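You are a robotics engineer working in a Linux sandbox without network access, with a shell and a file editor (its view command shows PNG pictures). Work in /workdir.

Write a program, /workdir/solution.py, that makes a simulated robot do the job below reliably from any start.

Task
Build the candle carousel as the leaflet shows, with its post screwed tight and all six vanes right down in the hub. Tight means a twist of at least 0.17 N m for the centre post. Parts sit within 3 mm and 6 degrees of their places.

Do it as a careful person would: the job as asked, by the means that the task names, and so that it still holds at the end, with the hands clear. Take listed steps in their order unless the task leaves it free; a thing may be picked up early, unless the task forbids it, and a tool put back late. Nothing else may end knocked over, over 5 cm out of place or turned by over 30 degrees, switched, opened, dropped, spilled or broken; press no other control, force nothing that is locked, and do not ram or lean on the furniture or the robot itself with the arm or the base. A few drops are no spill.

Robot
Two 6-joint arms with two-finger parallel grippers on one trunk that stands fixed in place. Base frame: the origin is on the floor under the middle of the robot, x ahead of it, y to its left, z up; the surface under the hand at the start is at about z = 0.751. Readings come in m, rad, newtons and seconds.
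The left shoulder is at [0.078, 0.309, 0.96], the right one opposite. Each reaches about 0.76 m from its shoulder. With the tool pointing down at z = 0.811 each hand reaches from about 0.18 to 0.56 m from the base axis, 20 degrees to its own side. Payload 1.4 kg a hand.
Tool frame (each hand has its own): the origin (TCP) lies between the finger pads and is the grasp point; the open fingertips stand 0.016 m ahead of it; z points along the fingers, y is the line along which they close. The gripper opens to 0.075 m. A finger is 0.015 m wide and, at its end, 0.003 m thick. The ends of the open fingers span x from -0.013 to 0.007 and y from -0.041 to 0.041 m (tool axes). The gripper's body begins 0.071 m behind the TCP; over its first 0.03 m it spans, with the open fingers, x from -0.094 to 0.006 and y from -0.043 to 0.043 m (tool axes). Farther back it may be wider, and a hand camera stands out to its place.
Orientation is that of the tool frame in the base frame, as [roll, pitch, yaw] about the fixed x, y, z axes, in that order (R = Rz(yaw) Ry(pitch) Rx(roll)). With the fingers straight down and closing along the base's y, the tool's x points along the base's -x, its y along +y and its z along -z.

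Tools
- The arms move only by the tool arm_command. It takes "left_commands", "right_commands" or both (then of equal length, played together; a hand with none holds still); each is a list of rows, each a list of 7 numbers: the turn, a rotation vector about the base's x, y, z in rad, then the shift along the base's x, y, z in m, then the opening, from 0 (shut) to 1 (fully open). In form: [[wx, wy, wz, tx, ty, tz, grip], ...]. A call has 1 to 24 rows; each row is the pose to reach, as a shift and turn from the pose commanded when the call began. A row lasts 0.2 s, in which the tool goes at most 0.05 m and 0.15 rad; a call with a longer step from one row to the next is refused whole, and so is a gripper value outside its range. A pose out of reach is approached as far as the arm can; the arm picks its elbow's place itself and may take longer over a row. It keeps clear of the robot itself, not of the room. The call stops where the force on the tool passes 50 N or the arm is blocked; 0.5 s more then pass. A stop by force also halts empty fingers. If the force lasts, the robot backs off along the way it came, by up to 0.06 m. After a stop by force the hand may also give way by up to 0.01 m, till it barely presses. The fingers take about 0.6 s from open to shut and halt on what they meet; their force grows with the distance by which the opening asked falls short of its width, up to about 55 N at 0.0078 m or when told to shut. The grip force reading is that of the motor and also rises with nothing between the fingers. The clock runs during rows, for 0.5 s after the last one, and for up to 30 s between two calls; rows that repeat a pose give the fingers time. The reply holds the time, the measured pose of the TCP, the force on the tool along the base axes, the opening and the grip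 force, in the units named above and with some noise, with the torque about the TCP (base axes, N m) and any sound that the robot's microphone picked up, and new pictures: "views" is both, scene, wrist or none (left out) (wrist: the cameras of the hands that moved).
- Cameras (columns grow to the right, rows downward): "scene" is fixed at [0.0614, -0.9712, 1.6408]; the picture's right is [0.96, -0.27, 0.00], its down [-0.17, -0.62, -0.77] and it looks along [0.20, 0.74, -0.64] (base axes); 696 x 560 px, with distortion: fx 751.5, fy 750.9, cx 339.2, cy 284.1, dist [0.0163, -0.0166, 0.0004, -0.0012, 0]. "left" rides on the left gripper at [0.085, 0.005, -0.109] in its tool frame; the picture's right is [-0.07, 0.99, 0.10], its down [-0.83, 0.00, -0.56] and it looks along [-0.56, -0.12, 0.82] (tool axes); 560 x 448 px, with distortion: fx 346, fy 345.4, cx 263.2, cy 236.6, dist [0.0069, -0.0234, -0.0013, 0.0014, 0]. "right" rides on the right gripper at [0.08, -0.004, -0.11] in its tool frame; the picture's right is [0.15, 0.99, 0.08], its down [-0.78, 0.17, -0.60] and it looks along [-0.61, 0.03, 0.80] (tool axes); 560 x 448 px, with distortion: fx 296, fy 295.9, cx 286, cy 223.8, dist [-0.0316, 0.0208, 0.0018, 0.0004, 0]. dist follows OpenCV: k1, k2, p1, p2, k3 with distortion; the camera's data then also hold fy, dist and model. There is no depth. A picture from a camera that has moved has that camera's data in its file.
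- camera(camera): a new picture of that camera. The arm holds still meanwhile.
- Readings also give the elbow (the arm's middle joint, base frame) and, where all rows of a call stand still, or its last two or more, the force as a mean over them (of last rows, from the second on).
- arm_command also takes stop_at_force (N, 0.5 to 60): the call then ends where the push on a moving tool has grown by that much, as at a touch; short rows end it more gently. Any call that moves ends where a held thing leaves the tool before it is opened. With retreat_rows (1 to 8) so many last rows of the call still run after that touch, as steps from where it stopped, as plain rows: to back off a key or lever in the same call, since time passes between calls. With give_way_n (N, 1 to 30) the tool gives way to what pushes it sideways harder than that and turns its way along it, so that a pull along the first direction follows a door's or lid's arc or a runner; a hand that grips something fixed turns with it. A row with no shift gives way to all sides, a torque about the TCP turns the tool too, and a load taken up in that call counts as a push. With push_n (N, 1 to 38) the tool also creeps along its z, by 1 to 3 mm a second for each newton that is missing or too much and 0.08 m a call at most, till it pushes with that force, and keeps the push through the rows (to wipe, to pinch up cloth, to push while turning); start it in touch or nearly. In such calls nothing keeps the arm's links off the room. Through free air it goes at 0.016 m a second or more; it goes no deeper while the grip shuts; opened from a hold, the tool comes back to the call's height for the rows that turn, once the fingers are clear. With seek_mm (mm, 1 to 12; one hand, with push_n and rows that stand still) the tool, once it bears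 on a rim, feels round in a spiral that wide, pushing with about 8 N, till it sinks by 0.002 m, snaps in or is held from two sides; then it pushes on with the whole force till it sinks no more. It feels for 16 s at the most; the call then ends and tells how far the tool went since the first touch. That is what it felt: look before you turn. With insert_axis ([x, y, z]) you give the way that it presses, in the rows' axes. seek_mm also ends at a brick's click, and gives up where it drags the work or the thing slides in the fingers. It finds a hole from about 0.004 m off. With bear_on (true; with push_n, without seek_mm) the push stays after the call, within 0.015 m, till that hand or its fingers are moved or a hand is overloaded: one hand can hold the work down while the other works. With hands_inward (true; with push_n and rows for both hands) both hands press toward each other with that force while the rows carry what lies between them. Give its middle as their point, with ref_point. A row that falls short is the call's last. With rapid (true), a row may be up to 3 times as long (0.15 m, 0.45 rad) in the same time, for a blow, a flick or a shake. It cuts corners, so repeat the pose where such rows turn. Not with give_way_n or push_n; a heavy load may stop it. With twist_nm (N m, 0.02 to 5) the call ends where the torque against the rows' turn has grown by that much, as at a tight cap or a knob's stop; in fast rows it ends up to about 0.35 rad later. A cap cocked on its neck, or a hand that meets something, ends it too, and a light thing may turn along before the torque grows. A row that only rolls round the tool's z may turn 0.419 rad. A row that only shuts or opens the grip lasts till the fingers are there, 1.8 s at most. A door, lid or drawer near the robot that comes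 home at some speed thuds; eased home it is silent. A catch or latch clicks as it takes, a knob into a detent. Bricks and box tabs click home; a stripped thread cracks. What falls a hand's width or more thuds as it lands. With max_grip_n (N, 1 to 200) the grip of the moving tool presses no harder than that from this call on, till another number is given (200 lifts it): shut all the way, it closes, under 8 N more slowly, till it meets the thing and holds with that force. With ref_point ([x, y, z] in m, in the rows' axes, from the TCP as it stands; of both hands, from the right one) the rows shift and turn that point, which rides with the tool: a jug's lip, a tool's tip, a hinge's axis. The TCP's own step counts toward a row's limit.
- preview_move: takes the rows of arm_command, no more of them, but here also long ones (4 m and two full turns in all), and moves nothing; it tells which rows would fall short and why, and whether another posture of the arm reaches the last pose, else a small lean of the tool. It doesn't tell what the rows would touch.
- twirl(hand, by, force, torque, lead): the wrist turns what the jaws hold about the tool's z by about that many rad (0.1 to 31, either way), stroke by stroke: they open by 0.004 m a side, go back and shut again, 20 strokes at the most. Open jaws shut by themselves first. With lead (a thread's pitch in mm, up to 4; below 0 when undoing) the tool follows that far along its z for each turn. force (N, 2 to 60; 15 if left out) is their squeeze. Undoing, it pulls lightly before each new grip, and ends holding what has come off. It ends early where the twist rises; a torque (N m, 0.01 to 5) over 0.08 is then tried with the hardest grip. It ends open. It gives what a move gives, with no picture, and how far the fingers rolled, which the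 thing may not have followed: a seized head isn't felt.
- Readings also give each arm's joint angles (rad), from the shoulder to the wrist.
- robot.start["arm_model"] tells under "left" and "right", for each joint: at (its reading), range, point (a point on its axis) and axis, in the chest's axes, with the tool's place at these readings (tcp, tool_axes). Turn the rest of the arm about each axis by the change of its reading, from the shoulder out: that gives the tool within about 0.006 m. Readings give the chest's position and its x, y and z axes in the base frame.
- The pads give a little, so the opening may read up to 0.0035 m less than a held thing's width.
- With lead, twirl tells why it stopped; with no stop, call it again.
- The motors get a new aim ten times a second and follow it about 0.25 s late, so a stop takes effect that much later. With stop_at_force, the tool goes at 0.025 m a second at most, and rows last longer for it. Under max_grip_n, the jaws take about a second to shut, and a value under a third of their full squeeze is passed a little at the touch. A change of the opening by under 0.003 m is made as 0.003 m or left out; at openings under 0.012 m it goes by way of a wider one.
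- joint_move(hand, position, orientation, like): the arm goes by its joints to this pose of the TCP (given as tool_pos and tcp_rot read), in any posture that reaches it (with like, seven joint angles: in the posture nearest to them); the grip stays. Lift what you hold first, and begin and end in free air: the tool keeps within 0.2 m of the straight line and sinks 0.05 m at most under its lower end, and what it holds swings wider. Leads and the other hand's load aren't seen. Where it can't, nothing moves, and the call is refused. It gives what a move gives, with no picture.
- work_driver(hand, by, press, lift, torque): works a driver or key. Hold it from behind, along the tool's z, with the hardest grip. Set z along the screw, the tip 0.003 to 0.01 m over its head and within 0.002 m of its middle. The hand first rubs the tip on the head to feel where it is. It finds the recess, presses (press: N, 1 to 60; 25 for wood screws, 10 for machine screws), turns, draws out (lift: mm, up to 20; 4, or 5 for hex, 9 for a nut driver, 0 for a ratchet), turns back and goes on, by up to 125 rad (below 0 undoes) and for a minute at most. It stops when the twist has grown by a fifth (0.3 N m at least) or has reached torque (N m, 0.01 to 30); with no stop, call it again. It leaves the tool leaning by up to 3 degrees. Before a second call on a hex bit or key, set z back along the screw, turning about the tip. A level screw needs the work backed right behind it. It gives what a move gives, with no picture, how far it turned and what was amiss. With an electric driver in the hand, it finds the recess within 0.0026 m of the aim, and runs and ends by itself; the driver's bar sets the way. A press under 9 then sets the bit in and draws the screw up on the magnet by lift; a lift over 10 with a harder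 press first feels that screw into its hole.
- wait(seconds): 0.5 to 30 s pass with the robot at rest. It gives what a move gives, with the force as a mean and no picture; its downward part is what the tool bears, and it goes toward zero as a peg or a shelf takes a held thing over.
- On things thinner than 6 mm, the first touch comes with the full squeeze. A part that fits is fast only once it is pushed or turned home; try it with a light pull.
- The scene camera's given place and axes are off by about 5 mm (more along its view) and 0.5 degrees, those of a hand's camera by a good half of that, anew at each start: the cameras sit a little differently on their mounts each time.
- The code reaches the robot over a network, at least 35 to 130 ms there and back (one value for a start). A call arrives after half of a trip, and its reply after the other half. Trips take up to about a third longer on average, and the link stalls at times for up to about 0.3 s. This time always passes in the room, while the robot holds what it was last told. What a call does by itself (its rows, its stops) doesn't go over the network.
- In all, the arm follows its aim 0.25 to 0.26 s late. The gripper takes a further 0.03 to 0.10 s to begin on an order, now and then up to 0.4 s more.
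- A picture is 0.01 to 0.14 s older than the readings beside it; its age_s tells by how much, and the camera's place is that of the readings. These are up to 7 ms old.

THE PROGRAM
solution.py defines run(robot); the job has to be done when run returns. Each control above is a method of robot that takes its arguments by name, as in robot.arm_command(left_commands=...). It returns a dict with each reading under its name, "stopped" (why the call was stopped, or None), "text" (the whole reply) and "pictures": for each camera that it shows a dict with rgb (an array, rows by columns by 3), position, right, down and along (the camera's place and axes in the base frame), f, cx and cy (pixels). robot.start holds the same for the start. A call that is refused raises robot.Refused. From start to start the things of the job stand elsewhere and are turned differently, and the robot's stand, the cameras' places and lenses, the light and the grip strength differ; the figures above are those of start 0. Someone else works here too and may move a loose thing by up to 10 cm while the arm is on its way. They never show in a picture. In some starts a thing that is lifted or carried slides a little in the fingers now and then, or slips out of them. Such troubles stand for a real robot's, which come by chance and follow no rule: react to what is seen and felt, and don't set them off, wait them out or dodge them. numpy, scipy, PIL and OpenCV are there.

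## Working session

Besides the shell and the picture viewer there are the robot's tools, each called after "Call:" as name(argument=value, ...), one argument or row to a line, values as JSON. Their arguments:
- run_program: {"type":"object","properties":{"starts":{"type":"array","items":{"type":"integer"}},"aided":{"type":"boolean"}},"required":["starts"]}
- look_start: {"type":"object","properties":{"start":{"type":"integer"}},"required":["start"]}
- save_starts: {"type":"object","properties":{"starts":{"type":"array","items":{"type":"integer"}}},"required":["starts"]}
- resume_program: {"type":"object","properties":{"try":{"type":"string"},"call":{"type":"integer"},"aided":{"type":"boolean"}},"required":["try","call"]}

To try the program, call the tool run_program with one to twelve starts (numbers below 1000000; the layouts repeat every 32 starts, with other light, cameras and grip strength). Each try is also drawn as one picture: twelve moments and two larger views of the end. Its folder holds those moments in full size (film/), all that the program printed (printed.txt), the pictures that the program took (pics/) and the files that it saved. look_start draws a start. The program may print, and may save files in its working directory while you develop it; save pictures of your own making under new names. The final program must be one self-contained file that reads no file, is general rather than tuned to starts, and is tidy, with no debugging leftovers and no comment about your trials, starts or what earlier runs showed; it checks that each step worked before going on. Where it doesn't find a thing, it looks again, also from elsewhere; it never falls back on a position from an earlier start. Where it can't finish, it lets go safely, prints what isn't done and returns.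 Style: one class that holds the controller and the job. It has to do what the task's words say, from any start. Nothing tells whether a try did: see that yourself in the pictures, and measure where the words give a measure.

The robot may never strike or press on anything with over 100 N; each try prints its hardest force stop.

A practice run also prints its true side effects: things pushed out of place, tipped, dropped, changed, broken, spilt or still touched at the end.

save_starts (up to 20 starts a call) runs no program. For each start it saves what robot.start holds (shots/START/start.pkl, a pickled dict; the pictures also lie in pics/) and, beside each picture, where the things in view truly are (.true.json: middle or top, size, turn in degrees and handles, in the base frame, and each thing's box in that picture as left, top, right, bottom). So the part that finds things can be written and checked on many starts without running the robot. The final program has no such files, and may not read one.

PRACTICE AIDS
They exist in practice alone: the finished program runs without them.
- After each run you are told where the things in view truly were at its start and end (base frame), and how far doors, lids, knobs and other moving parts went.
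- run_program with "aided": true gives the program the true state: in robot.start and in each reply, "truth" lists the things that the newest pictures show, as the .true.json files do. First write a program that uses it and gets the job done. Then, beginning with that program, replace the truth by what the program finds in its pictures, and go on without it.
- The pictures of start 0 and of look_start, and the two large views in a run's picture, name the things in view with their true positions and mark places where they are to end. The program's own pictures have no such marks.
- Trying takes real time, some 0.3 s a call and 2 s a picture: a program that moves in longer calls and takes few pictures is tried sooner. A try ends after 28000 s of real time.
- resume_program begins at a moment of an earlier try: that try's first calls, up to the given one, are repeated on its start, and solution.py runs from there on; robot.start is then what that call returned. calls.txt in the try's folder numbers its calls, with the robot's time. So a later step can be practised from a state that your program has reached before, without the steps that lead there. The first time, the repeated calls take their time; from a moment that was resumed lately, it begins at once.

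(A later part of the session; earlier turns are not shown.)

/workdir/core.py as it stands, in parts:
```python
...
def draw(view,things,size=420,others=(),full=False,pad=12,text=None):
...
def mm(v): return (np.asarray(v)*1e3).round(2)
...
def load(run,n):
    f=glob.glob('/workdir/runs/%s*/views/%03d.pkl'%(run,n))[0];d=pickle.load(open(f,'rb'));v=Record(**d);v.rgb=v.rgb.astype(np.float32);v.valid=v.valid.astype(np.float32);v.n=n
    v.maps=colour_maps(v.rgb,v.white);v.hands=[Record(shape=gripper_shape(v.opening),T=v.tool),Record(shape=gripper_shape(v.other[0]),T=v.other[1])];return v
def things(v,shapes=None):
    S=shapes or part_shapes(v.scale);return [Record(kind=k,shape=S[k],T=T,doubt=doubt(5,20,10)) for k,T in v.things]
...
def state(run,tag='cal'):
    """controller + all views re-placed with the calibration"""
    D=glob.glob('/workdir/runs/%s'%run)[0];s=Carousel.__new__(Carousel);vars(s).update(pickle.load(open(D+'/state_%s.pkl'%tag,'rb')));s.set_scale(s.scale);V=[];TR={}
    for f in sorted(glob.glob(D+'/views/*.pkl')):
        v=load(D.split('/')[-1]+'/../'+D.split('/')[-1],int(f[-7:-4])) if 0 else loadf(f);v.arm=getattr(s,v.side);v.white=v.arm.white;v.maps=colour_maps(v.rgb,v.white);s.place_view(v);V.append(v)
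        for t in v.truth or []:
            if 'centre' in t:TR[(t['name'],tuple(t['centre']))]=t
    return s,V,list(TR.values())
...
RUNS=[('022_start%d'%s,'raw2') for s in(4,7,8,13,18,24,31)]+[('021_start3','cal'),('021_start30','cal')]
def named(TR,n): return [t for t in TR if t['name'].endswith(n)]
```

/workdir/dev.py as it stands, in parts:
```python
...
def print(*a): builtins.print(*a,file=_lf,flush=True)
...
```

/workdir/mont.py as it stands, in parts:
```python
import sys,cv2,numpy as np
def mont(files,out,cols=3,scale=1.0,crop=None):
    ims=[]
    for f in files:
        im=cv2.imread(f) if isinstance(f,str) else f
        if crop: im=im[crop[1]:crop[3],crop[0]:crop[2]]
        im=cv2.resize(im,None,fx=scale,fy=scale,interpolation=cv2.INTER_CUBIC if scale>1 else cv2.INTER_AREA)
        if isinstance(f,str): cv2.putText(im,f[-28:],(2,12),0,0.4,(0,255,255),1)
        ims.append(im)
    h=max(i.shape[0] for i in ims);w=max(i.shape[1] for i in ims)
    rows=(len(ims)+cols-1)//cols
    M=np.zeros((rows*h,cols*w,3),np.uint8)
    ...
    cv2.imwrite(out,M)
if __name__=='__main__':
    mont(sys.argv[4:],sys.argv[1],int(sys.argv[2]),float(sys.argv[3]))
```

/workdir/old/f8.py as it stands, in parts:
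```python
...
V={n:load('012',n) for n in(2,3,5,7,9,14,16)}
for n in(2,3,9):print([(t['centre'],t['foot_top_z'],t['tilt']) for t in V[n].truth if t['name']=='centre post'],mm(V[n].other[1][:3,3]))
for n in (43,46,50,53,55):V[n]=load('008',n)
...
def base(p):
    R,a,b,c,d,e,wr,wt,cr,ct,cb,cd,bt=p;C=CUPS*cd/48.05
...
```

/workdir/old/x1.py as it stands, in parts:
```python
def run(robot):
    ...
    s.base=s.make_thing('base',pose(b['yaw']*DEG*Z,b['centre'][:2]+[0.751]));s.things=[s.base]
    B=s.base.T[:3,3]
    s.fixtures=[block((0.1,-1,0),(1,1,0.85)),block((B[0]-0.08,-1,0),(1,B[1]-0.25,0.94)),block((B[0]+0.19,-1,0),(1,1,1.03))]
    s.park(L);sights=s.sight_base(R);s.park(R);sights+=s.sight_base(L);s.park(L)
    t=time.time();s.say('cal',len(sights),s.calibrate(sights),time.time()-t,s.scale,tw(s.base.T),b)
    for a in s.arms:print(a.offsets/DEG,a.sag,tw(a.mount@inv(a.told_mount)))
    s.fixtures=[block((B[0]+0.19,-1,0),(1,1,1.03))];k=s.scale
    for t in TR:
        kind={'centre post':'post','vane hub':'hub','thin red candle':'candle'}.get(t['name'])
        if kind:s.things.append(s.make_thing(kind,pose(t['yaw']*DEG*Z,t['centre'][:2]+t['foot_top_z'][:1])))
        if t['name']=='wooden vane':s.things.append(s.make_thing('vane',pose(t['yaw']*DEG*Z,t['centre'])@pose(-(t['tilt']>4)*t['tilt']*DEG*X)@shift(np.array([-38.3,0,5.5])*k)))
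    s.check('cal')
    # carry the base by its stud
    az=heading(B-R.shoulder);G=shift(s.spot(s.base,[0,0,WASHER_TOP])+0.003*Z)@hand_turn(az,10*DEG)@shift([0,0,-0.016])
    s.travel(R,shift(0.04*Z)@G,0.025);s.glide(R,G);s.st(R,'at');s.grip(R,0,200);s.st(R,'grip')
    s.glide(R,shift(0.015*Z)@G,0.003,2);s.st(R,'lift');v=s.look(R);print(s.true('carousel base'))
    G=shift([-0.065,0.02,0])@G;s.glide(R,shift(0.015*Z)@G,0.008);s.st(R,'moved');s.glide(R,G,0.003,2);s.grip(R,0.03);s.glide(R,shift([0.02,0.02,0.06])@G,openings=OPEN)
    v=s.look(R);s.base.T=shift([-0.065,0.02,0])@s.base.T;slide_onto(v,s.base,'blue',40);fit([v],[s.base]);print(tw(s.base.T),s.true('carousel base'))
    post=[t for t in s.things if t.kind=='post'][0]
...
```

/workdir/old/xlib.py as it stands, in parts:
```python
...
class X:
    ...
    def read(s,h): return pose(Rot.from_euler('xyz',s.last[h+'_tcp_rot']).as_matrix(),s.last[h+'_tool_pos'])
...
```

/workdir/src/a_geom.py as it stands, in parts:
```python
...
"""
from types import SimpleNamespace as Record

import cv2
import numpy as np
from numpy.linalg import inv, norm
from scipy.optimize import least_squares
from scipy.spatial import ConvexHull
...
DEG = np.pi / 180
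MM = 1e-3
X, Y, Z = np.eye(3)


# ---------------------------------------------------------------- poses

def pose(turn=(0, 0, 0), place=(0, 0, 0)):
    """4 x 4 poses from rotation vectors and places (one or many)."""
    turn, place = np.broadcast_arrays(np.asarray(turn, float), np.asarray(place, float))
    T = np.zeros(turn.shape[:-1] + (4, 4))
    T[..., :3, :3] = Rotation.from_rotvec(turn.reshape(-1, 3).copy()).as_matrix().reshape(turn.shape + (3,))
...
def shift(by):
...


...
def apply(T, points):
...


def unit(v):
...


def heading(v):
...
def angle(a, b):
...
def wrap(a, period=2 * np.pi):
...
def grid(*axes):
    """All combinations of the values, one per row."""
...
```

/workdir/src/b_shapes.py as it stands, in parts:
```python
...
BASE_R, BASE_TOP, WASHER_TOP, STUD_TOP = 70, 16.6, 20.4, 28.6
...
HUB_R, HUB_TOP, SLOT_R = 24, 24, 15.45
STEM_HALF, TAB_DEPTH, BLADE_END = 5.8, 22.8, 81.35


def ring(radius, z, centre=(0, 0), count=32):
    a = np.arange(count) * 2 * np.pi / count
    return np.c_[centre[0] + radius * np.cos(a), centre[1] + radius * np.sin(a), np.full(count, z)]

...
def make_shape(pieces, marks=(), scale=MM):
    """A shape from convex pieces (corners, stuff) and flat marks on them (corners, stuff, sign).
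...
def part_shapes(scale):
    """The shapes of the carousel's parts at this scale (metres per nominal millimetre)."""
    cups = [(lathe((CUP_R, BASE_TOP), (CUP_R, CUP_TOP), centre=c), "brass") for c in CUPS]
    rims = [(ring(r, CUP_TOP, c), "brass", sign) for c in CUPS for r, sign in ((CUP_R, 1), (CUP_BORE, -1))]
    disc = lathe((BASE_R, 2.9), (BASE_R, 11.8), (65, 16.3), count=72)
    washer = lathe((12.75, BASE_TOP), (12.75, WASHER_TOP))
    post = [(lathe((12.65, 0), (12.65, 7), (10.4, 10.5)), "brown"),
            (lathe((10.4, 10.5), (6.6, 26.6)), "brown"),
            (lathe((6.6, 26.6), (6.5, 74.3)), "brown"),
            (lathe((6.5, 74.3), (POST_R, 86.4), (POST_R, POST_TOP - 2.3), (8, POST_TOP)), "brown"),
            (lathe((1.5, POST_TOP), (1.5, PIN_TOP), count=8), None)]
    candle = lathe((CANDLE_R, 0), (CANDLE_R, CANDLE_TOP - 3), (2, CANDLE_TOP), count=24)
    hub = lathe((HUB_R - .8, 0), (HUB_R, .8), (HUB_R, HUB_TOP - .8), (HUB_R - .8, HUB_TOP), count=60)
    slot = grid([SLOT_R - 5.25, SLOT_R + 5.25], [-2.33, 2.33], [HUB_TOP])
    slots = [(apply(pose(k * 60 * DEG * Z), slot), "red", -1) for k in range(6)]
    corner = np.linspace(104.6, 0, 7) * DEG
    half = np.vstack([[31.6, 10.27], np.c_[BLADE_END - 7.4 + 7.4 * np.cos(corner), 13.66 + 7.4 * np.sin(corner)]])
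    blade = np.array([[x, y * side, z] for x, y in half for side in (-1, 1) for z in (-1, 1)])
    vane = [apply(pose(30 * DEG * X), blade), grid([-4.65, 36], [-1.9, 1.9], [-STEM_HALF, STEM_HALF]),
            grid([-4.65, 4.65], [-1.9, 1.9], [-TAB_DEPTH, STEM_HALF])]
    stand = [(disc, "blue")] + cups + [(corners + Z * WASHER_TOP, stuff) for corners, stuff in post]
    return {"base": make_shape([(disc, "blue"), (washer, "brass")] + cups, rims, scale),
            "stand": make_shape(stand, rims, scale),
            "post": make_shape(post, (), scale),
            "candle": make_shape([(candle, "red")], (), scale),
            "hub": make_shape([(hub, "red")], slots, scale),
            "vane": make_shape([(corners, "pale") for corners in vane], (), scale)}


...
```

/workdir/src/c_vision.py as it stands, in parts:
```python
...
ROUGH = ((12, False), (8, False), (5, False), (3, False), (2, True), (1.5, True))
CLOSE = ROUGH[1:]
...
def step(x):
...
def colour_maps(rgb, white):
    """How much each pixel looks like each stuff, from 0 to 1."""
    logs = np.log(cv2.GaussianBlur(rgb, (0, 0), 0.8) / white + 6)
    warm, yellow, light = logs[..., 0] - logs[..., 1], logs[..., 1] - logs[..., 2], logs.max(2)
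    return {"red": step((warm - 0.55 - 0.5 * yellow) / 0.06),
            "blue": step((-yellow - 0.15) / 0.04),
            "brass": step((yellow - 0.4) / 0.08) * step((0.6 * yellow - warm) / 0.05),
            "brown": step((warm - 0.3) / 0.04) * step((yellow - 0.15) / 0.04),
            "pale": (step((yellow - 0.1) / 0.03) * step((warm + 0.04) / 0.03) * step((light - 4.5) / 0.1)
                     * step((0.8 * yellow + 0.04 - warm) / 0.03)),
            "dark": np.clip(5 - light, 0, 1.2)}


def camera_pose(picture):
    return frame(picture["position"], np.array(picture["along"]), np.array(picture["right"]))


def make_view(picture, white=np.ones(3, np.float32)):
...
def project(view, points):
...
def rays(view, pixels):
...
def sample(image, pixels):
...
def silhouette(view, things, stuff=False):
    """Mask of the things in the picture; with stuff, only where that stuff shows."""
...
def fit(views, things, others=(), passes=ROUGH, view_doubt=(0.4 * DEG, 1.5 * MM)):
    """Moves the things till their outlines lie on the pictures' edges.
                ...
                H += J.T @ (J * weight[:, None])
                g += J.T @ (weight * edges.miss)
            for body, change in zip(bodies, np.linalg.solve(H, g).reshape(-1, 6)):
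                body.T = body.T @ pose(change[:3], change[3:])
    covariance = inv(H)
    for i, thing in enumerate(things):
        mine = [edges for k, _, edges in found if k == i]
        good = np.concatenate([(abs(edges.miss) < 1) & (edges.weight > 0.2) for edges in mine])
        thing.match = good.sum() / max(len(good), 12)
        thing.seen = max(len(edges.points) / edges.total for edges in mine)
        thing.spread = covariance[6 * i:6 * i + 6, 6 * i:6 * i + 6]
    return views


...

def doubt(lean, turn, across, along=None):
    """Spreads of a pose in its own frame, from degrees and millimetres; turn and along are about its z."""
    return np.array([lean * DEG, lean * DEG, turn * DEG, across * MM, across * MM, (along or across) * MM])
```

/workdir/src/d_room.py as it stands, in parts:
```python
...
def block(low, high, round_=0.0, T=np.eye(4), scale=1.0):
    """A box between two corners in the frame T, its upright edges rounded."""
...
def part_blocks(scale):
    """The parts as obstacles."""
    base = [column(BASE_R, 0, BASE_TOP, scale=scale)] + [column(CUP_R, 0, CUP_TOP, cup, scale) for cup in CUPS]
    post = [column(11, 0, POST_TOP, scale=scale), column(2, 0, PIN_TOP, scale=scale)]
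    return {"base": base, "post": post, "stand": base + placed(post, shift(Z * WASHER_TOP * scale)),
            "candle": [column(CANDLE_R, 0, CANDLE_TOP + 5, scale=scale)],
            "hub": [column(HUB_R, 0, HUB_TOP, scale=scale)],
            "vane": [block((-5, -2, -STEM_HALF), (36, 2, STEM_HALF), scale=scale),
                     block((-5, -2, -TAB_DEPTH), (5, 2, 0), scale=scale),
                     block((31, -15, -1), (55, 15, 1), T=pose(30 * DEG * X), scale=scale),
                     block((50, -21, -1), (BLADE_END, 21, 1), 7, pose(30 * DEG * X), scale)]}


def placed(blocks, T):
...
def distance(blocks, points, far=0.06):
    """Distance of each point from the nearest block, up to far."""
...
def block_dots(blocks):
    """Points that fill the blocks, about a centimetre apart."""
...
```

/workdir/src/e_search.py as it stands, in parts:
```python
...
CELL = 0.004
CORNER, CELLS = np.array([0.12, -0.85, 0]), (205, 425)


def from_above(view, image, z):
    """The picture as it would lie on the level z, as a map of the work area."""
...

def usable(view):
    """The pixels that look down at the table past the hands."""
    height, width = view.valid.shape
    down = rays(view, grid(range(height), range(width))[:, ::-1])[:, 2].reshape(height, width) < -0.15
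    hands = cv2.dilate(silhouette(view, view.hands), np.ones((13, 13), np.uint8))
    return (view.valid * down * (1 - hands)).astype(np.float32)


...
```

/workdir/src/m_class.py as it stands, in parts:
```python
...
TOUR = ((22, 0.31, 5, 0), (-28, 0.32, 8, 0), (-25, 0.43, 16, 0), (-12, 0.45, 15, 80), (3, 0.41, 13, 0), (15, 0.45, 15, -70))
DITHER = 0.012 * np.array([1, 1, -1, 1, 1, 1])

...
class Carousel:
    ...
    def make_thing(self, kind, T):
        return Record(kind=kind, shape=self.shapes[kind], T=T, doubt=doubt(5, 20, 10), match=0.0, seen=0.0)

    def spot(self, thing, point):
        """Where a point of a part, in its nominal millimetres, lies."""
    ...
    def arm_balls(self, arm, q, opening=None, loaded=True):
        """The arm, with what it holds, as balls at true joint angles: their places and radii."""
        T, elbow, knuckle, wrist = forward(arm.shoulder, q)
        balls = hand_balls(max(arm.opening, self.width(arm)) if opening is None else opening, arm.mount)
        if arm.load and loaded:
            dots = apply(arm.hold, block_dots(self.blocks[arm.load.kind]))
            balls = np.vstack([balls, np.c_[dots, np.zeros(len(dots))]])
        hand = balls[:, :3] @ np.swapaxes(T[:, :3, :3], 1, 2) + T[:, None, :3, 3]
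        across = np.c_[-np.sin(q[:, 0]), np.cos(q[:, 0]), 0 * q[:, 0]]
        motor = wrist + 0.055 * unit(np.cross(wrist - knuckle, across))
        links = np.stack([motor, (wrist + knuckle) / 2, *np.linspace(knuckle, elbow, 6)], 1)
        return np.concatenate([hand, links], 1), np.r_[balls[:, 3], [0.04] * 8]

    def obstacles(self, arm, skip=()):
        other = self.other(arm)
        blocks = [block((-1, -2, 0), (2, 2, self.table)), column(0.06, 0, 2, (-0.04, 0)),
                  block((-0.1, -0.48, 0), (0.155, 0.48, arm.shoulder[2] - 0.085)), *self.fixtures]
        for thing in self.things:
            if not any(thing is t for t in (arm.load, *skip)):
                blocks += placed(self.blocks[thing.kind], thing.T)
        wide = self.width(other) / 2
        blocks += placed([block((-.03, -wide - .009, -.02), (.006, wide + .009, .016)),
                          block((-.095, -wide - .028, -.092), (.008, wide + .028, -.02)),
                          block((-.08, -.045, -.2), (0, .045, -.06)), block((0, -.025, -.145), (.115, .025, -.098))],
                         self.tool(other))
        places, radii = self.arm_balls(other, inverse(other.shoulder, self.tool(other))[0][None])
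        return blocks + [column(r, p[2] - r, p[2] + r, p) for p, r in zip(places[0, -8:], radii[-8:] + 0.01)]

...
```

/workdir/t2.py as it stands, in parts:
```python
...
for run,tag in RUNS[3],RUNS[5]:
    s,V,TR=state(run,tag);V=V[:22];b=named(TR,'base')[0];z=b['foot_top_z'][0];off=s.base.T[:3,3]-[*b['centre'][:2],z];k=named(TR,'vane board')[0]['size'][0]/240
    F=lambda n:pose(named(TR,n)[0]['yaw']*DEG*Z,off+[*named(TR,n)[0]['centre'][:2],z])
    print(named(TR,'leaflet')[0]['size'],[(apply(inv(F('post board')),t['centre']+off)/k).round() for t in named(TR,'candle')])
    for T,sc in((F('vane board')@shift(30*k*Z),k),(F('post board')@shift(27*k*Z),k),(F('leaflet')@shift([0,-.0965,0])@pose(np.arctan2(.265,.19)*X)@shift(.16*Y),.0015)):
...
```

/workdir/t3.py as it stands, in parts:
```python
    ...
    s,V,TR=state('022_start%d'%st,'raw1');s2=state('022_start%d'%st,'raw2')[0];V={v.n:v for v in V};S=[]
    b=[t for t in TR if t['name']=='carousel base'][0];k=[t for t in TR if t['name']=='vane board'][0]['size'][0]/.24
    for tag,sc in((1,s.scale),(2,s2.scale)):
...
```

```bash
cd /workdir && python3 - <<'E'
v=open('src/c_vision.py').read()
i=v.index('    return {"red"');j=v.index('\n\n\ndef camera_pose')
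v=v[:i]+'''    red, not_green = step((warm - 0.8 * yellow - 0.3) / 0.04), step((warm + 0.06) / 0.015)
    wood = step((warm + yellow + 0.15 * (light - 5) - 0.13) / 0.025) * not_green
    return {"red": red * step((warm - 0.3) / 0.04),
            "blue": step((-yellow - 0.17) / 0.04),
            "green": (1 - not_green) * step((yellow + 0.08) / 0.02),
            "brass": step((yellow - 0.3) / 0.08) * step((0.8 * yellow - warm) / 0.05),
            "brown": step((warm - 0.2) / 0.025) * (1 - red),
            "pale": wood * (1 - red),
            "slate": not_green * (1 - wood),
            "white": step((light - 5.05) / 0.06) * step((0.02 - yellow) / 0.02) * step((warm + 0.1) / 0.015),
            "dark": np.clip(5 - light, 0, 1.2)}'''+v[j:]
v=v.replace('''def doubt(lean''','''def spin_onto(views, thing, span):
    """Turns the thing about its own axis, within this span, till its pieces and marks show their stuffs."""
    turns = pose(np.arange(-span / 2, span / 2, 2 * DEG)[:, None] * Z)
    score = np.zeros(len(turns))
    for item in thing.shape.pieces + thing.shape.marks:
        dots = (item.corners + item.corners.mean(0)) / 2 @ np.swapaxes(turns[:, :3, :3], 1, 2)
        for view in views if item.stuff else ():
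            score += item.sign * sample(view.maps[item.stuff], project(view, apply(thing.T, dots))).mean(1)
    thing.T = thing.T @ turns[score.argmax()]


def doubt(lean''')
open('src/c_vision.py','w').write(v)
b=open('src/b_shapes.py').read()
b=b.replace('slot), "red", -1)','slot), "dark", 1)')
b=b.replace('''    stand = [(disc, "blue")] + cups + [(corners + Z * WASHER_TOP, stuff) for corners, stuff in post]
''','''    sheet = apply(LEAFLET_SHEET, grid([-0.21, 0.21], [0, 0.326], [-0.002, 0]))
''').replace('''            "stand": make_shape(stand, rims, scale),
''','').replace('''for corners in vane], (), scale)}
''','''for corners in vane], (), scale),
            "leaflet": make_shape([(sheet, "white")], (), 1.0),
            **{kind: make_shape([(grid(*zip(low, high)), stuff) for low, high, stuff in boxes], (), scale)
               for kind, boxes in BOARDS.items()}}


def joined(shape, part, T):
    """The shape with a part added at T."""
    pieces = make_shape([(apply(T, piece.corners), piece.stuff) for piece in part.pieces], (), 1.0).pieces
    return Record(pieces=shape.pieces + pieces, marks=shape.marks)
''').replace('''5.8, 22.8, 81.35
''','''5.8, 22.8, 81.35
BOARDS = {"vane board": [((-120, -129.5, 0), (120, 129.5, 5), "slate"), ((-110, -102, 5), (-87, 102, 30), "pale"),
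                         ((7, -102, 5), (30, 102, 30), "pale")],
          "post board": [((-120, -129.5, 0), (120, 129.5, 10.5), "pale"), ((-94, -97, 10.5), (94, -60, 27), "brown")]}
LEAFLET_SHEET = pose(54.4 * DEG * X, -0.0965 * Y)
''')
open('src/b_shapes.py','w').write(b)
d=open('src/d_room.py').read()
d=d.replace('''    return {"base": base, "post": post, "stand": base + placed(post, shift(Z * WASHER_TOP * scale)),
''','''    boards = {kind: [block(low, high, scale=scale) for low, high, _ in boxes] for kind, boxes in BOARDS.items()}
    return {"base": base, "post": post, **boards,
            "leaflet": [block((-0.215, 0, -0.2), (0.215, 0.335, 0.004), T=LEAFLET_SHEET)],
''')
open('src/d_room.py','w').write(d)
e=open('src/e_search.py').read()
e=e[:e.index('def usable')]+'''def usable(view, hidden=()):
    """Weights of the pixels that look past the hands and the hidden things: the steeper down, the more."""
    height, width = view.valid.shape
    down = -rays(view, grid(range(0, height, 8), range(0, width, 8))[:, ::-1])[:, 2].astype(np.float32)
    down = cv2.resize(down.reshape(-(-height // 8), -1), (width, height)).clip(0, 1)
    covered = (cv2.dilate(silhouette(view, view.hands), np.ones((13, 13), np.uint8))
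               | cv2.dilate(silhouette(view, hidden), np.ones((5, 5), np.uint8)))
    return view.valid * down ** 4 * (1 - covered)


def evidence(views, weights, stuff, levels):
    """How much the views agree, from -1 to 1, that each cell of these levels is of this stuff."""
    images = [np.dstack([(2 * view.maps[stuff] - 1) * weight, weight]) for view, weight in zip(views, weights)]
    sums = np.stack([sum(from_above(view, image, z) for view, image in zip(views, images)) for z in levels], 2)
    return sums[..., 0] / (sums[..., 1] + 0.1)


def probes(shape, lie, count=70):
    """Dots in and beside the shape as it lies: their places, their stuffs and their weights (negative beside it)."""
    chance, dots, stuffs, weights = np.random.default_rng(0), [], [], []
    pieces = [piece for piece in shape.pieces if piece.stuff]
    for piece in pieces:
        inner = chance.uniform(piece.corners.min(0), piece.corners.max(0), (40000, 3))
        inner = apply(lie, inner[(inner @ piece.planes[:, :3].T + piece.planes[:, 3]).max(1) < 0])
        outer = inner + 0.013 * unit(chance.normal(size=inner.shape) * [1, 1, 0])
        for other in pieces:
            sides = ConvexHull(apply(lie, other.corners)[:, :2]).equations
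            outer = outer[((outer[:, :2] @ sides[:, :2].T + sides[:, 2]).max(1) > 0.004) | (other.stuff != piece.stuff)]
        share = int(count * piece.radius / sum(other.radius for other in pieces))
        for group, weight in ((inner[:share], 0.6 / count), (outer[:share], -0.4 / count)):
            dots += list(group)
            stuffs += [piece.stuff] * len(group)
            weights += [weight] * len(group)
    return np.array(dots), stuffs, np.array(weights, np.float32)


def likely_poses(views, weights, shape, lies, table, lift):
    """Scores the shape in each lie and heading all over the table, and up to lift above it; the best come first."""
    names = sorted({piece.stuff for piece in shape.pieces} - {None})
    corners, core = np.vstack([piece.corners for piece in shape.pieces]), shape.pieces[0]
    heights = [apply(lie, corners - core.centre)[:, 2] for lie in lies]
    levels = table + CELL * np.arange(-1, (max(map(np.ptp, heights)) + lift) / CELL + 3)
    volume = np.stack([evidence(views, weights, name, levels) for name in names], -1)
    strides = np.array(volume.strides) // volume.itemsize
    stride = 1 + int(core.radius / 0.07)
    scores, poses = [], []
    for lie, height in zip(lies, heights):
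        dots, stuffs, shares = probes(shape, lie)
        dots -= apply(lie, core.centre)
        low = int(-height.min() / CELL) + 1
        layers = volume[::stride, ::stride, low:low + int(lift / CELL) + 1, names.index(core.stuff)]
        cells = np.argwhere(layers > max(0.1, np.sort(layers, axis=None)[-5000:][0])) * [stride, stride, 1] + [0, 0, low]
        turns = pose(np.arange(0, 360, 10 / stride)[:, None] * DEG * Z)
        starts = (cells @ strides[:3])[:, None] + [names.index(stuff) for stuff in stuffs]
        score = np.stack([volume.take(starts + np.rint(apply(turn, dots) / CELL).astype(int) @ strides[:3], mode="clip")
                          @ shares for turn in turns], 1)
        scores.append(score.max(1))
        poses.append(shift(CORNER + cells * CELL + levels[0] * Z) @ turns[score.argmax(1)] @ lie @ shift(-core.centre))
    order = np.argsort(-np.concatenate(scores))
    return np.concatenate(scores)[order], np.vstack(poses)[order]


'''
e=e.replace('(205, 425)\n','''(205, 425)
LIES = {"post": [(0, 0), (91, 0)], "candle": [(0, 0), (90, 0)], "hub": [(0, 0), (90, 0), (180, 0)],
        "vane": [(0, 0), (-30, 14), (-90, -12), (138, 0), (100, -10), (-30, -5), (-90, -30), (-90, 8)]}
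''')
open('src/e_search.py','w').write(e)
m=open('src/m_class.py').read()
m=m.replace('''        return Record(kind=kind, shape=self.shapes[kind], T=T, doubt=doubt(5, 20, 10), match=0.0, seen=0.0)
''','''        return Thing(kind=kind, shape=self.shapes[kind], blocks=self.blocks[kind], T=T, doubt=doubt(5, 10, 5),
                     match=0.0, seen=0.0)
''').replace('placed(self.blocks[thing.kind], thing.T)','placed(thing.blocks, thing.T)').replace('block_dots(self.blocks[arm.load.kind])','block_dots(arm.load.blocks)').replace('Thing(','Record(')
open('src/m_class.py','w').write(m)
a=open('src/a_geom.py').read()
a=a.replace('from types import SimpleNamespace as Record\n\n','').replace('''X, Y, Z = np.eye(3)
''','''X, Y, Z = np.eye(3)


class Record:
    """A bag of named values."""

    def __init__(self, **values):
        vars(self).update(values)
''')
open('src/a_geom.py','w').write(a)
open('src/n_survey.py','a').write('''    def refine(self, views, thing, passes=ROUGH):
        """Fits the thing to the views; cups and slots are turned onto their places first."""
        others = [other for other in self.things if norm(other.T[:3, 3] - thing.T[:3, 3]) < 0.25]
        if thing.kind in PERIODS:
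            plain = Record(**{**vars(thing), "shape": Record(pieces=thing.shape.pieces[:1], marks=[])})
            fit(views, [plain], [other for other in others if other is not thing], passes[:-2])
            thing.T = plain.T
            spin_onto(views[:1], thing, PERIODS[thing.kind])
        fit(views, [thing], others, passes)

    def find(self, kind, count, views, hidden=()):
        """Adds up to count things of this kind that the views show, and returns them."""
        weights = [usable(view, hidden) for view in views]
        lies = [pose(pitch * DEG * Y) @ pose(roll * DEG * X) for roll, pitch in LIES.get(kind, [(0, 0)])]
        shape, found = self.shapes[kind], []
        scores, poses = likely_poses(views, weights, shape, lies, self.table, 0.025 * (kind in LIES))
        poses = poses[scores > 0.3]
        scores = scores[scores > 0.3]  # dev
        for _ in range(count + 3):
            if len(found) == count or len(poses) == 0:
                break
            centres = (poses @ shift(shape.pieces[0].centre))[:, :3, 3]
            dots = apply(poses[0], np.vstack([piece.corners for piece in shape.pieces]))[None]
            shown = [(sample(weight, project(view, dots)) > 0).mean() / norm(view.T[:3, 3] - centres[0])
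                     for view, weight in zip(views, weights)]
            near = norm(centres - centres[0], axis=1) < 0.03
            guesses, rest = [], poses[near]
            while len(rest) and len(guesses) < len(lies[:5]):
                guesses.append(self.make_thing(kind, rest[0]))
                guesses[-1].doubt = doubt(8, 8, 5) if kind in LIES else doubt(0.1, 3, 10, 1)
                self.refine([views[k] for k in np.argsort(shown)[:-4:-1]], guesses[-1], CLOSE)
                rest = rest[(angle(rest[:, 2, :3], rest[0, 2, :3]) > 0.2)
                            | (angle(rest[:, :3, 0], rest[0, :3, 0]) > 0.6) & (kind == "vane")]
            best = max(guesses, key=lambda guess: guess.match)
            best.log = (scores[0], [g.match for g in guesses])  # dev
            if best.match > 0.4 or kind not in LIES:
                found.append(best)
                self.things.append(best)
                near = distance(placed(best.blocks, best.T), centres) < 0.018
            poses = poses[~near]
            scores = scores[~near]  # dev
        return found

    def find_fixtures(self, views):
        """Finds the leaflet and the two boards."""
        self.things = [thing for thing in self.things if thing.kind not in FIXTURES]
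        for kind in FIXTURES:
            self.find(kind, 1, views, self.things)

    def find_parts(self, kind, count, views):
        """Finds loose parts, leaving out of the pictures what might be taken for them."""
        plain = {"vane": ["slate"], "post": ["slate", "pale"]}.get(kind, ["slate", "pale", "brown"])
        hidden = [Record(T=thing.T, shape=Record(pieces=[p for p in thing.shape.pieces if p.stuff not in plain]))
                  for thing in self.things]
        return self.find(kind, count, views, hidden)

''')
m=open('src/m_class.py').read()
m=m.replace('DITHER = ','''FIXTURES = ("leaflet", "post board", "vane board")
PERIODS = {"base": 90 * DEG, "hub": 60 * DEG}
DITHER = ''')
open('src/m_class.py','w').write(m)
E
cat > t4.py <<'E'
from core import *
import sys
NAMES={'base':'carousel base','post':'centre post','hub':'vane hub','candle':'candle','vane':'wooden vane','leaflet':'leaflet','post board':'post board','vane board':'vane board'}
CEN={'post':[0,0,72.8],'hub':[0,0,12],'candle':[0,0,37],'vane':[38.3,0,-5.5]}
def report(s,TR,off):
    for t in s.things[1:]:
        c=s.spot(t,CEN.get(t.kind,[0,0,0]))-off;L=named(TR,NAMES[t.kind])
        if not L:continue
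        u=min(L,key=lambda u:norm((u['centre']-c)[:2]));d=c-u['centre']
        if t.kind not in CEN:d[2]=c[2]-u['foot_top_z'][0]
        dy=wrap(heading(t.T[:3,0])-u['yaw']*DEG)/DEG if t.kind not in('post','candle','hub') else 0;dt=angle(t.T[:3,2],Z)/DEG-u['tilt']
        if norm(d)>.008 or abs(dy)>4 or abs(dt)>5 or t.match<.6 and t.kind in LIES or '-v' in sys.argv:print('  %-10s'%t.kind,mm(d).round(),'yaw %.0f tilt %.0f (%d)'%(dy,dt,u['tilt']),'score %.2f'%t.log[0],np.round(t.log[1],2))
if __name__=='__main__':
  for run,tag in [RUNS[int(i)] for i in sys.argv[1]]:
    s,V,TR=state(run,tag);V=V[:22];b=named(TR,'base')[0];off=s.base.T[:3,3]-[*b['centre'][:2],b['foot_top_z'][0]]
    s.base=s.make_thing('base',s.base.T);s.things=[s.base];t0=time.time()
    s.find_fixtures(V);T=[time.time()-t0]
    for kind,n in(('post',1),('hub',1),('candle',4),('vane',6)):s.find_parts(kind,n,V);T.append(time.time()-t0)
    print(run,len(s.things),np.round(T));report(s,TR,off)
    pickle.dump([(t.kind,t.T) for t in s.things],open('v/things_%s.pkl'%run,'wb'))
E
export OMP_NUM_THREADS=1; (python3 t4.py 0 -v > /tmp/a.txt 2>&1 &  python3 t4.py 3 -v > /tmp/b.txt 2>&1; wait); cat /tmp/a.txt /tmp/b.txt
```

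```text
022_start4 15 [ 5.  7.  8.  9. 12.]
  post board [-5. -1. -3.] yaw -1 tilt 0 (0) score 0.54 [0.74]
  vane board [-45.  -4.   4.] yaw -1 tilt 0 (0) score 0.33 [0.44]
  post       [ -8. -10.   3.] yaw 0 tilt 0 (0) score 0.47 [0.95]
  hub        [-4. -4. -5.] yaw 0 tilt 1 (0) score 0.79 [0.99 0.99 0.37]
  candle     [-4.  0.  0.] yaw 0 tilt 1 (0) score 0.73 [0.84]
  candle     [-5. -3. -2.] yaw 0 tilt 1 (0) score 0.71 [0.82]
  candle     [-9. -4. -7.] yaw 0 tilt 0 (0) score 0.68 [0.89]
  candle     [-7. -0. -5.] yaw 0 tilt 0 (0) score 0.65 [0.9]
  vane       [ 2.  1. -0.] yaw -0 tilt 3 (37) score 0.85 [1.   1.   0.73 1.   0.82]
  vane       [2. 1. 2.] yaw -1 tilt 0 (90) score 0.77 [0.87 0.76 0.5  0.88 0.29]
  vane       [4. 0. 1.] yaw -1 tilt 3 (33) score 0.76 [0.96 0.8  0.49 0.97 0.43]
  vane       [5. 6. 2.] yaw -2 tilt 2 (31) score 0.72 [1.   1.   0.91 1.   0.36]
  vane       [2. 1. 0.] yaw -1 tilt 3 (37) score 0.68 [1.   0.42 1.   0.27 0.54]
  vane       [2. 1. 0.] yaw -1 tilt 3 (37) score 0.68 [1.   0.43 1.   0.25 0.55]
022_start13 15 [ 5.  6.  8.  9. 12.]
  post board [ 1. -3.  2.] yaw 0 tilt 0 (0) score 0.59 [0.64]
  vane board [5. 0. 2.] yaw -0 tilt 0 (0) score 0.42 [0.44]
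  post       [ 2. -2.  6.] yaw 0 tilt 1 (0) score 0.65 [0.89]
  hub        [ 1. -1. -1.] yaw 0 tilt 179 (0) score 0.76 [1.   0.99 0.48]
  candle     [0. 1. 1.] yaw 0 tilt 1 (0) score 0.65 [0.71]
  candle     [2. 2. 0.] yaw 0 tilt 1 (0) score 0.62 [0.81]
  candle     [2. 2. 0.] yaw 0 tilt 1 (0) score 0.61 [0.92]
  candle     [ 1. -2. -3.] yaw 0 tilt 1 (0) score 0.60 [0.96]
  vane       [ 3. -0.  1.] yaw -0 tilt 1 (31) score 0.86 [1.   1.   0.94 1.   0.53]
  vane       [1. 2. 0.] yaw -0 tilt -2 (31) score 0.81 [1.   0.91 0.98 0.64 0.48]
  vane       [-1.  1. -1.] yaw -1 tilt 6 (2) score 0.55 [0.22 0.78 0.69 0.59 0.26]
  vane       [ 3. -1.  3.] yaw -0 tilt 1 (31) score 0.54 [0.35 0.49 0.35 0.96 0.41]
  vane       [ 3. -2.  6.] yaw 0 tilt 3 (31) score 0.54 [0.34 0.51 0.46 0.32 0.37]
  vane       [ 2. -3.  8.] yaw 0 tilt 4 (31) score 0.52 [0.3  0.49 0.31 0.26 0.23]
```

```bash
cd /workdir && python3 - <<'E'
v=open('src/c_vision.py').read()
v=v.replace('''        thing.match = good.sum() / max(len(good), 12)
''','''        thing.match, thing.support = good.sum() / max(len(good), 12), 2 * good.sum() - len(good)
''')
open('src/c_vision.py','w').write(v)
e=open('src/e_search.py').read()
e=e.replace('''        layers = volume[::stride, ::stride, low:low + int(lift / CELL) + 1, names.index(core.stuff)]
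''','''        layers = volume[:, :, low:low + int(lift / CELL) + 1, names.index(core.stuff)]
        layers = ndimage.uniform_filter(layers, (6 * stride - 5, 6 * stride - 5, 1))[::stride, ::stride]
''').replace('layers > max(0.1,','layers > max(0.1 if stride == 1 else -0.6,').replace('''        cells = np.argwhere(layers >''','''        layers[layers == 0] = -1
        cells = np.argwhere(layers >''')
e=e.replace('''        layers = ndimage.uniform_filter(layers, (6 * stride - 5, 6 * stride - 5, 1))[::stride, ::stride]
        layers[layers == 0] = -1
        cells = np.argwhere(layers > max(0.1 if stride == 1 else -0.6,''','''        layers = ndimage.maximum_filter(layers, (6 * stride - 5, 6 * stride - 5, 1))[::stride, ::stride]
        cells = np.argwhere(layers >= max(0.1,''').replace('[-5000:]','[-8000:]')
open('src/e_search.py','w').write(e)
a=open('src/a_geom.py').read()
a=a.replace('from scipy.optimize','from scipy import ndimage\nfrom scipy.optimize');open('src/a_geom.py','w').write(a)
n=open('src/n_survey.py').read()
n=n.replace('key=lambda guess: guess.match)','key=lambda guess: guess.support)').replace('range(count + 3)','range(2 * count + 3)')
n=n.replace('''            if best.match > 0.4 or kind not in LIES:
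''','''            if (best.match > 0.45 or kind not in LIES) and all(gap(best, other) > 0.012 for other in found):
''').replace('near = distance(placed(best.blocks, best.T), centres) < 0.018','near |= distance(placed(best.blocks, best.T), centres) < 0.02')
open('src/n_survey.py','w').write(n)
open('src/e_search.py','a').write('''def middle(thing):
    return apply(thing.T, np.mean([piece.centre for piece in thing.shape.pieces[:2]], axis=0))


def gap(thing, other):
    return norm(middle(thing) - middle(other))


''')
E
export OMP_NUM_THREADS=1; (python3 t4.py 01234 > /tmp/a.txt 2>&1 &  python3 t4.py 5678 > /tmp/b.txt 2>&1; wait); cat /tmp/a.txt /tmp/b.txt
```

```text
022_start4 15 [ 5.  7.  8.  9. 13.]
  post       [ -8. -10.   3.] yaw 0 tilt 0 (0) score 0.47 [0.95]
  candle     [-9. -4. -7.] yaw 0 tilt 0 (0) score 0.68 [0.89]
  candle     [-7. -0. -5.] yaw 0 tilt 0 (0) score 0.65 [0.9]
  vane       [ -7. -15.  12.] yaw -10 tilt -7 (33) score 0.56 [0.44 0.47 0.1  0.23 0.22]
022_start7 15 [ 5.  7.  8.  9. 12.]
  vane board [-7.  4.  1.] yaw 0 tilt 0 (0) score 0.40 [0.66]
  candle     [  7.  -5. -13.] yaw 0 tilt 0 (0) score 0.68 [0.72]
  candle     [  6.  -2. -16.] yaw 0 tilt 0 (0) score 0.57 [0.79]
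  candle     [ 4. -6. -5.] yaw 0 tilt 0 (0) score 0.54 [0.96]
  candle     [  4.  -3. -16.] yaw 0 tilt 1 (0) score 0.40 [0.82 0.  ]
  vane       [-11.   4.   7.] yaw 1 tilt 0 (90) score 0.76 [0.94 0.6  0.78 0.84 0.21]
  vane       [-14.   0.  16.] yaw 7 tilt 43 (31) score 0.53 [0.28 0.58 0.3  0.16 0.14]
022_start8 15 [ 5.  7.  8.  9. 13.]
  post board [-6. -6. -3.] yaw -0 tilt 0 (0) score 0.43 [0.58]
  post       [-8. -7.  3.] yaw 0 tilt 1 (0) score 0.64 [0.96 0.39]
  vane       [-3.  1.  7.] yaw -3 tilt 14 (2) score 0.46 [0.26 0.33 0.69 0.16 0.33]
  vane       [2. 2. 1.] yaw 4 tilt 11 (2) score 0.42 [0.23 0.19 0.19 0.82 0.12]
022_start13 15 [ 4.  6.  7.  8. 11.]
  vane       [-5. -0.  2.] yaw 7 tilt -2 (90) score 0.57 [0.78 0.84 0.71 0.47 0.34]
  vane       [-1.  1. -1.] yaw -1 tilt 8 (2) score 0.55 [0.22 0.69 0.77 0.6  0.26]
022_start18 15 [ 5.  6.  8.  9. 12.]
  vane board [-32.  13.   2.] yaw -0 tilt 0 (0) score 0.40 [0.36]
  post       [-4. -7.  4.] yaw 0 tilt 0 (0) score 0.64 [0.96]
  candle     [-1. -5. -7.] yaw 0 tilt 0 (0) score 0.64 [0.9]
  vane       [ 20.  13. -12.] yaw -173 tilt 28 (2) score 0.55 [0.3  0.07 0.35 0.32 0.47]
  vane       [  0.   6. -22.] yaw -8 tilt 1 (30) score 0.53 [0.23 0.47 0.03 0.04 0.1 ]
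022_start24 15 [ 5.  7.  8.  9. 13.]
022_start31 15 [ 5.  7.  8.  9. 13.]
  post board [-10.   1.   0.] yaw -2 tilt 0 (0) score 0.53 [0.8]
  vane board [9. 5. 2.] yaw -2 tilt 0 (0) score 0.49 [0.67]
  post       [-13.  -3.   8.] yaw 0 tilt 1 (0) score 0.70 [0.93 0.25]
  candle     [-12.   0.   1.] yaw 0 tilt 0 (0) score 0.65 [0.85]
  candle     [-9.  3.  2.] yaw 0 tilt 0 (0) score 0.65 [0.9]
  candle     [ -8.   5. -12.] yaw 0 tilt 1 (0) score 0.61 [0.75]
  candle     [-7.  4.  1.] yaw 0 tilt 2 (0) score 0.59 [0.97]
  vane       [ 8.  3. -3.] yaw -2 tilt 0 (90) score 0.80 [0.94 0.94 0.79 0.44 0.37]
  vane       [8. 7. 1.] yaw -2 tilt 1 (31) score 0.78 [0.96 0.97 0.97 0.44 0.38]
  vane       [8. 0. 1.] yaw -1 tilt 0 (2) score 0.52 [0.98 0.99 0.99 0.74 0.23]
  vane       [14.  7. -6.] yaw -159 tilt 63 (31) score 0.50 [0.56 0.38 0.36 0.41 0.4 ]
  vane       [10.  2.  2.] yaw -0 tilt 2 (2) score 0.46 [0.94 0.13 0.95 0.12 0.15]
  vane       [ 23.  -4. -20.] yaw 20 tilt 34 (2) score 0.46 [0.29 0.11 0.53 0.29 0.04]
021_start3 15 [ 5.  7.  8.  9. 13.]
  vane board [-42.   4.   4.] yaw 1 tilt 0 (0) score 0.42 [0.46]
  vane       [-5.  5.  6.] yaw 1 tilt 0 (2) score 0.57 [0.89 0.29 0.37 0.2  0.24]
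  vane       [-6.  3.  6.] yaw 1 tilt 0 (2) score 0.53 [0.28 0.94 0.93 0.98 0.62]
  vane       [ 19.  17. -20.] yaw 13 tilt 138 (2) score 0.51 [0.46 0.27 0.45 0.21 0.19]
021_start30 13 [ 5.  7.  8. 10. 14.]
  post board [-11.  -5.  -6.] yaw -2 tilt 0 (0) score 0.56 [0.62]
  post       [-10.  -4.   1.] yaw 0 tilt 0 (0) score 0.56 [0.95]
  candle     [-10.  -1. -12.] yaw 0 tilt 0 (0) score 0.64 [0.98]
  vane       [ 9. -4.  1.] yaw -1 tilt 3 (33) score 0.58 [0.91 0.8  0.68 0.62 0.45]
  vane       [-102.   76.  -28.] yaw -2 tilt 94 (2) score 0.53 [0.36 0.34 0.43 0.47 0.3 ]
```

```bash
cd /workdir && python3 - <<'E'
v=open('src/c_vision.py').read()
v=v.replace('"slate": not_green * (1 - wood)','"slate": not_green');open('src/c_vision.py','w').write(v)
e=open('src/e_search.py').read()
e=e.replace('def probes(shape, lie, count=70):','def probes(shape, lie, count):').replace('probes(shape, lie)','probes(shape, lie, 80 * stride)')
e=e.replace('count * piece.radius / sum(other.radius for other in pieces)','count * piece.radius ** 1.5 / sum(other.radius ** 1.5 for other in pieces)')
e=e.replace('0.6 / count), (outer[:share], -0.4 / count)','0.55 / count), (outer[:share], -0.45 / count)')
open('src/e_search.py','w').write(e)
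n=open('src/n_survey.py').read()
n=n.replace('[g.match for g in guesses])  # dev','[g.match for g in guesses], [views[k] for k in np.argsort(shown)[:-4:-1]], poses[0])  # dev')
open('src/n_survey.py','w').write(n)
t=open('t4.py').read()
t=t.replace("norm(d)>.008 or","norm(d)>.016 or abs(d[2])>.009 or").replace("np.round(t.log[1],2))","np.round(t.log[1],2));IMS.extend(draw(v,[t,s.make_thing(t.kind,t.log[3])][:1],250,s.things,pad=25) for v in t.log[2])").replace("def report","IMS=[]\ndef report")
t+="  if IMS:mont(IMS[:24],'v/f%s.png'%sys.argv[1][0],6,1)\n"
open('t4.py','w').write(t)
E
export OMP_NUM_THREADS=1; (python3 t4.py 01234 > /tmp/a.txt 2>&1 &  python3 t4.py 5678 > /tmp/b.txt 2>&1; wait); cat /tmp/a.txt /tmp/b.txt
```

```text
022_start4 15 [ 6.  8. 10. 11. 15.]
  vane       [ -7. -15.  12.] yaw -10 tilt -7 (33) score 0.50 [0.42 0.47 0.23 0.39 0.13]
022_start7 15 [ 6.  8.  9. 10. 14.]
  candle     [  7.  -5. -13.] yaw 0 tilt 0 (0) score 0.67 [0.72]
  candle     [  4.  -3. -16.] yaw 0 tilt 1 (0) score 0.40 [0.82 0.  ]
  vane       [-139.  -10.  -12.] yaw -5 tilt 87 (2) score 0.49 [0.48 0.35 0.31 0.38 0.3 ]
022_start8 15 [ 6.  8.  9. 10. 14.]
  vane       [2. 4. 0.] yaw 1 tilt 6 (2) score 0.46 [0.2  0.26 0.17 0.76 0.69]
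  vane       [2. 2. 1.] yaw 4 tilt 11 (2) score 0.41 [0.23 0.82 0.17 0.29 0.22]
022_start13 15 [ 6.  8.  9. 10. 13.]
  vane       [-5. -0.  2.] yaw 7 tilt -2 (90) score 0.53 [0.79 0.84 0.47 0.61 0.34]
022_start18 15 [ 6.  8.  9. 10. 13.]
  vane       [-11.  11.  -4.] yaw -4 tilt 85 (2) score 0.47 [0.25 0.26 0.24 0.18 0.59]
  vane       [ -0.   6. -22.] yaw -30 tilt 86 (2) score 0.46 [0.74 0.71 0.27 0.48 0.17]
022_start24 15 [ 6.  9. 10. 11. 14.]
022_start31 15 [ 7.  9. 10. 11. 14.]
  candle     [ -8.   5. -12.] yaw 0 tilt 1 (0) score 0.63 [0.75]
021_start3 15 [ 6.  8.  9. 11. 14.]
  vane       [10. 49. -6.] yaw 96 tilt 93 (2) score 0.45 [0.41 0.58 0.36 0.49 0.33]
021_start30 13 [ 7.  9. 10. 11. 16.]
  candle     [-10.  -1. -12.] yaw 0 tilt 0 (0) score 0.65 [0.98]
  vane       [-102.   76.  -28.] yaw -2 tilt 94 (2) score 0.57 [0.36 0.34 0.43 0.47 0.22]
```

View /workdir/v/f0.png

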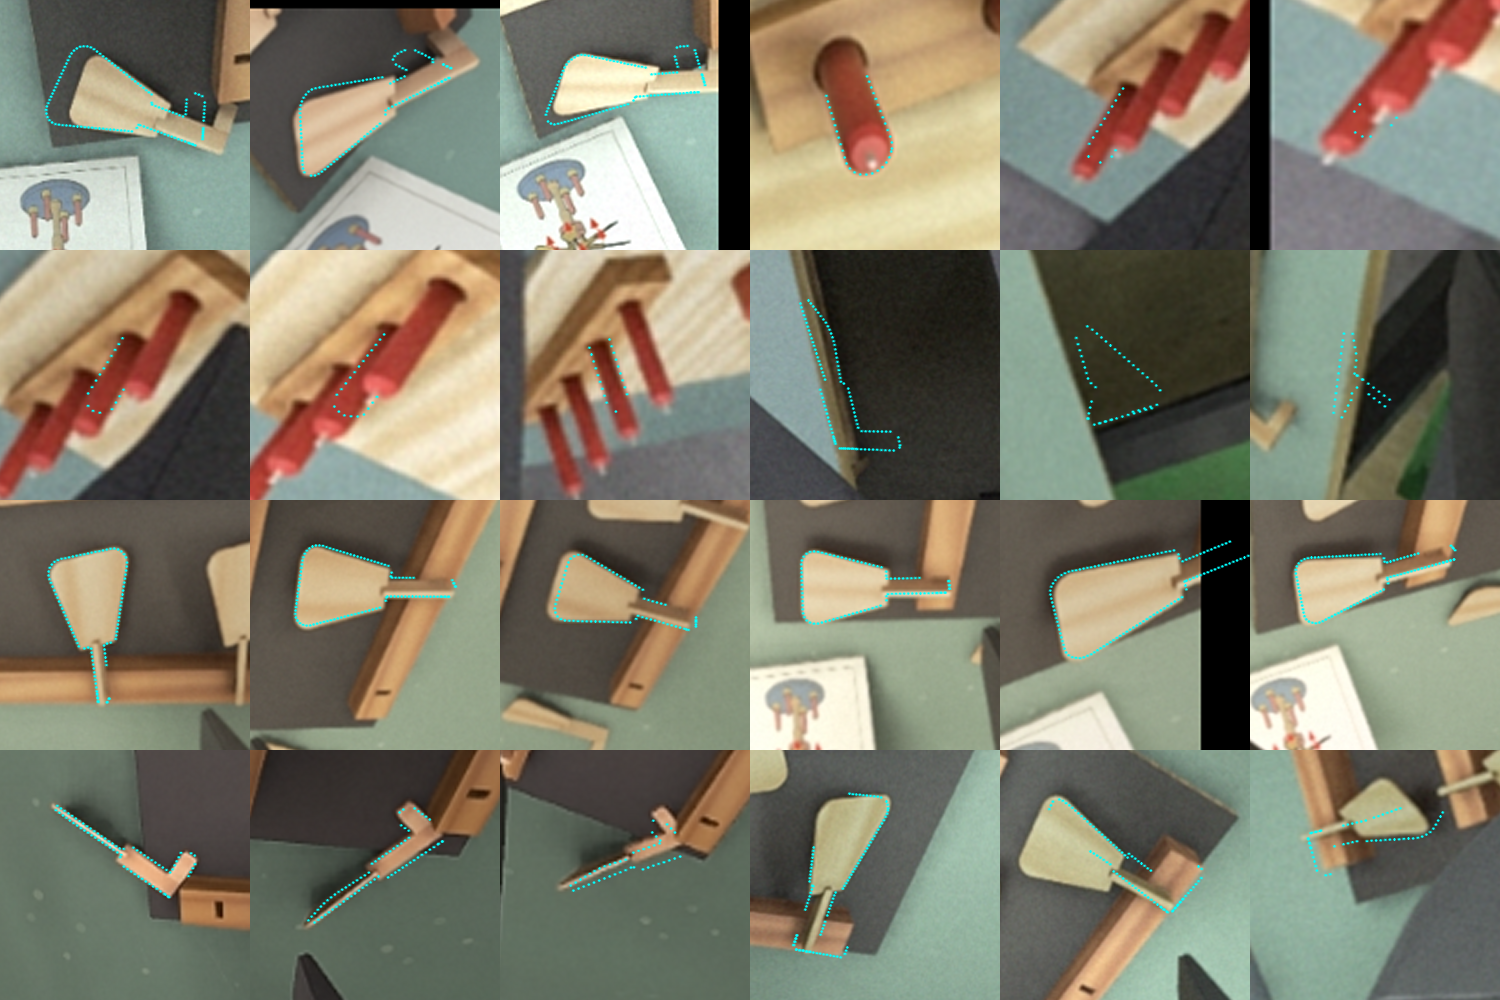

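```bash
cd /workdir && cat > t2.py <<'E'
from core import *
ims=[]
for run,tag in RUNS[:6]:
    s,V,TR=state(run,tag);V=V[:22];T=[s.make_thing(*x) for x in pickle.load(open('v/things_%s.pkl'%run,'rb'))]
    W=[usable(v,T) for v in V];E=evidence(V,W,'green',s.table+np.array([0,.09]))
    for k in range(2):
        im=cv2.cvtColor((127+127*E[...,k]).astype(np.uint8),8)
        for t in named(TR,'mould half')+named(TR,'wick pin')+named(TR,'pack'):cv2.circle(im,tuple(((t['centre']-CORNER)/CELL)[1::-1].astype(int)),12,(0,0,255) if 'mould' in t['name'] else (255,0,0),1)
        ims.append(im)
mont(ims,'v/a.png',4,1)
E
python3 t2.py
```

```text
(no output)
```

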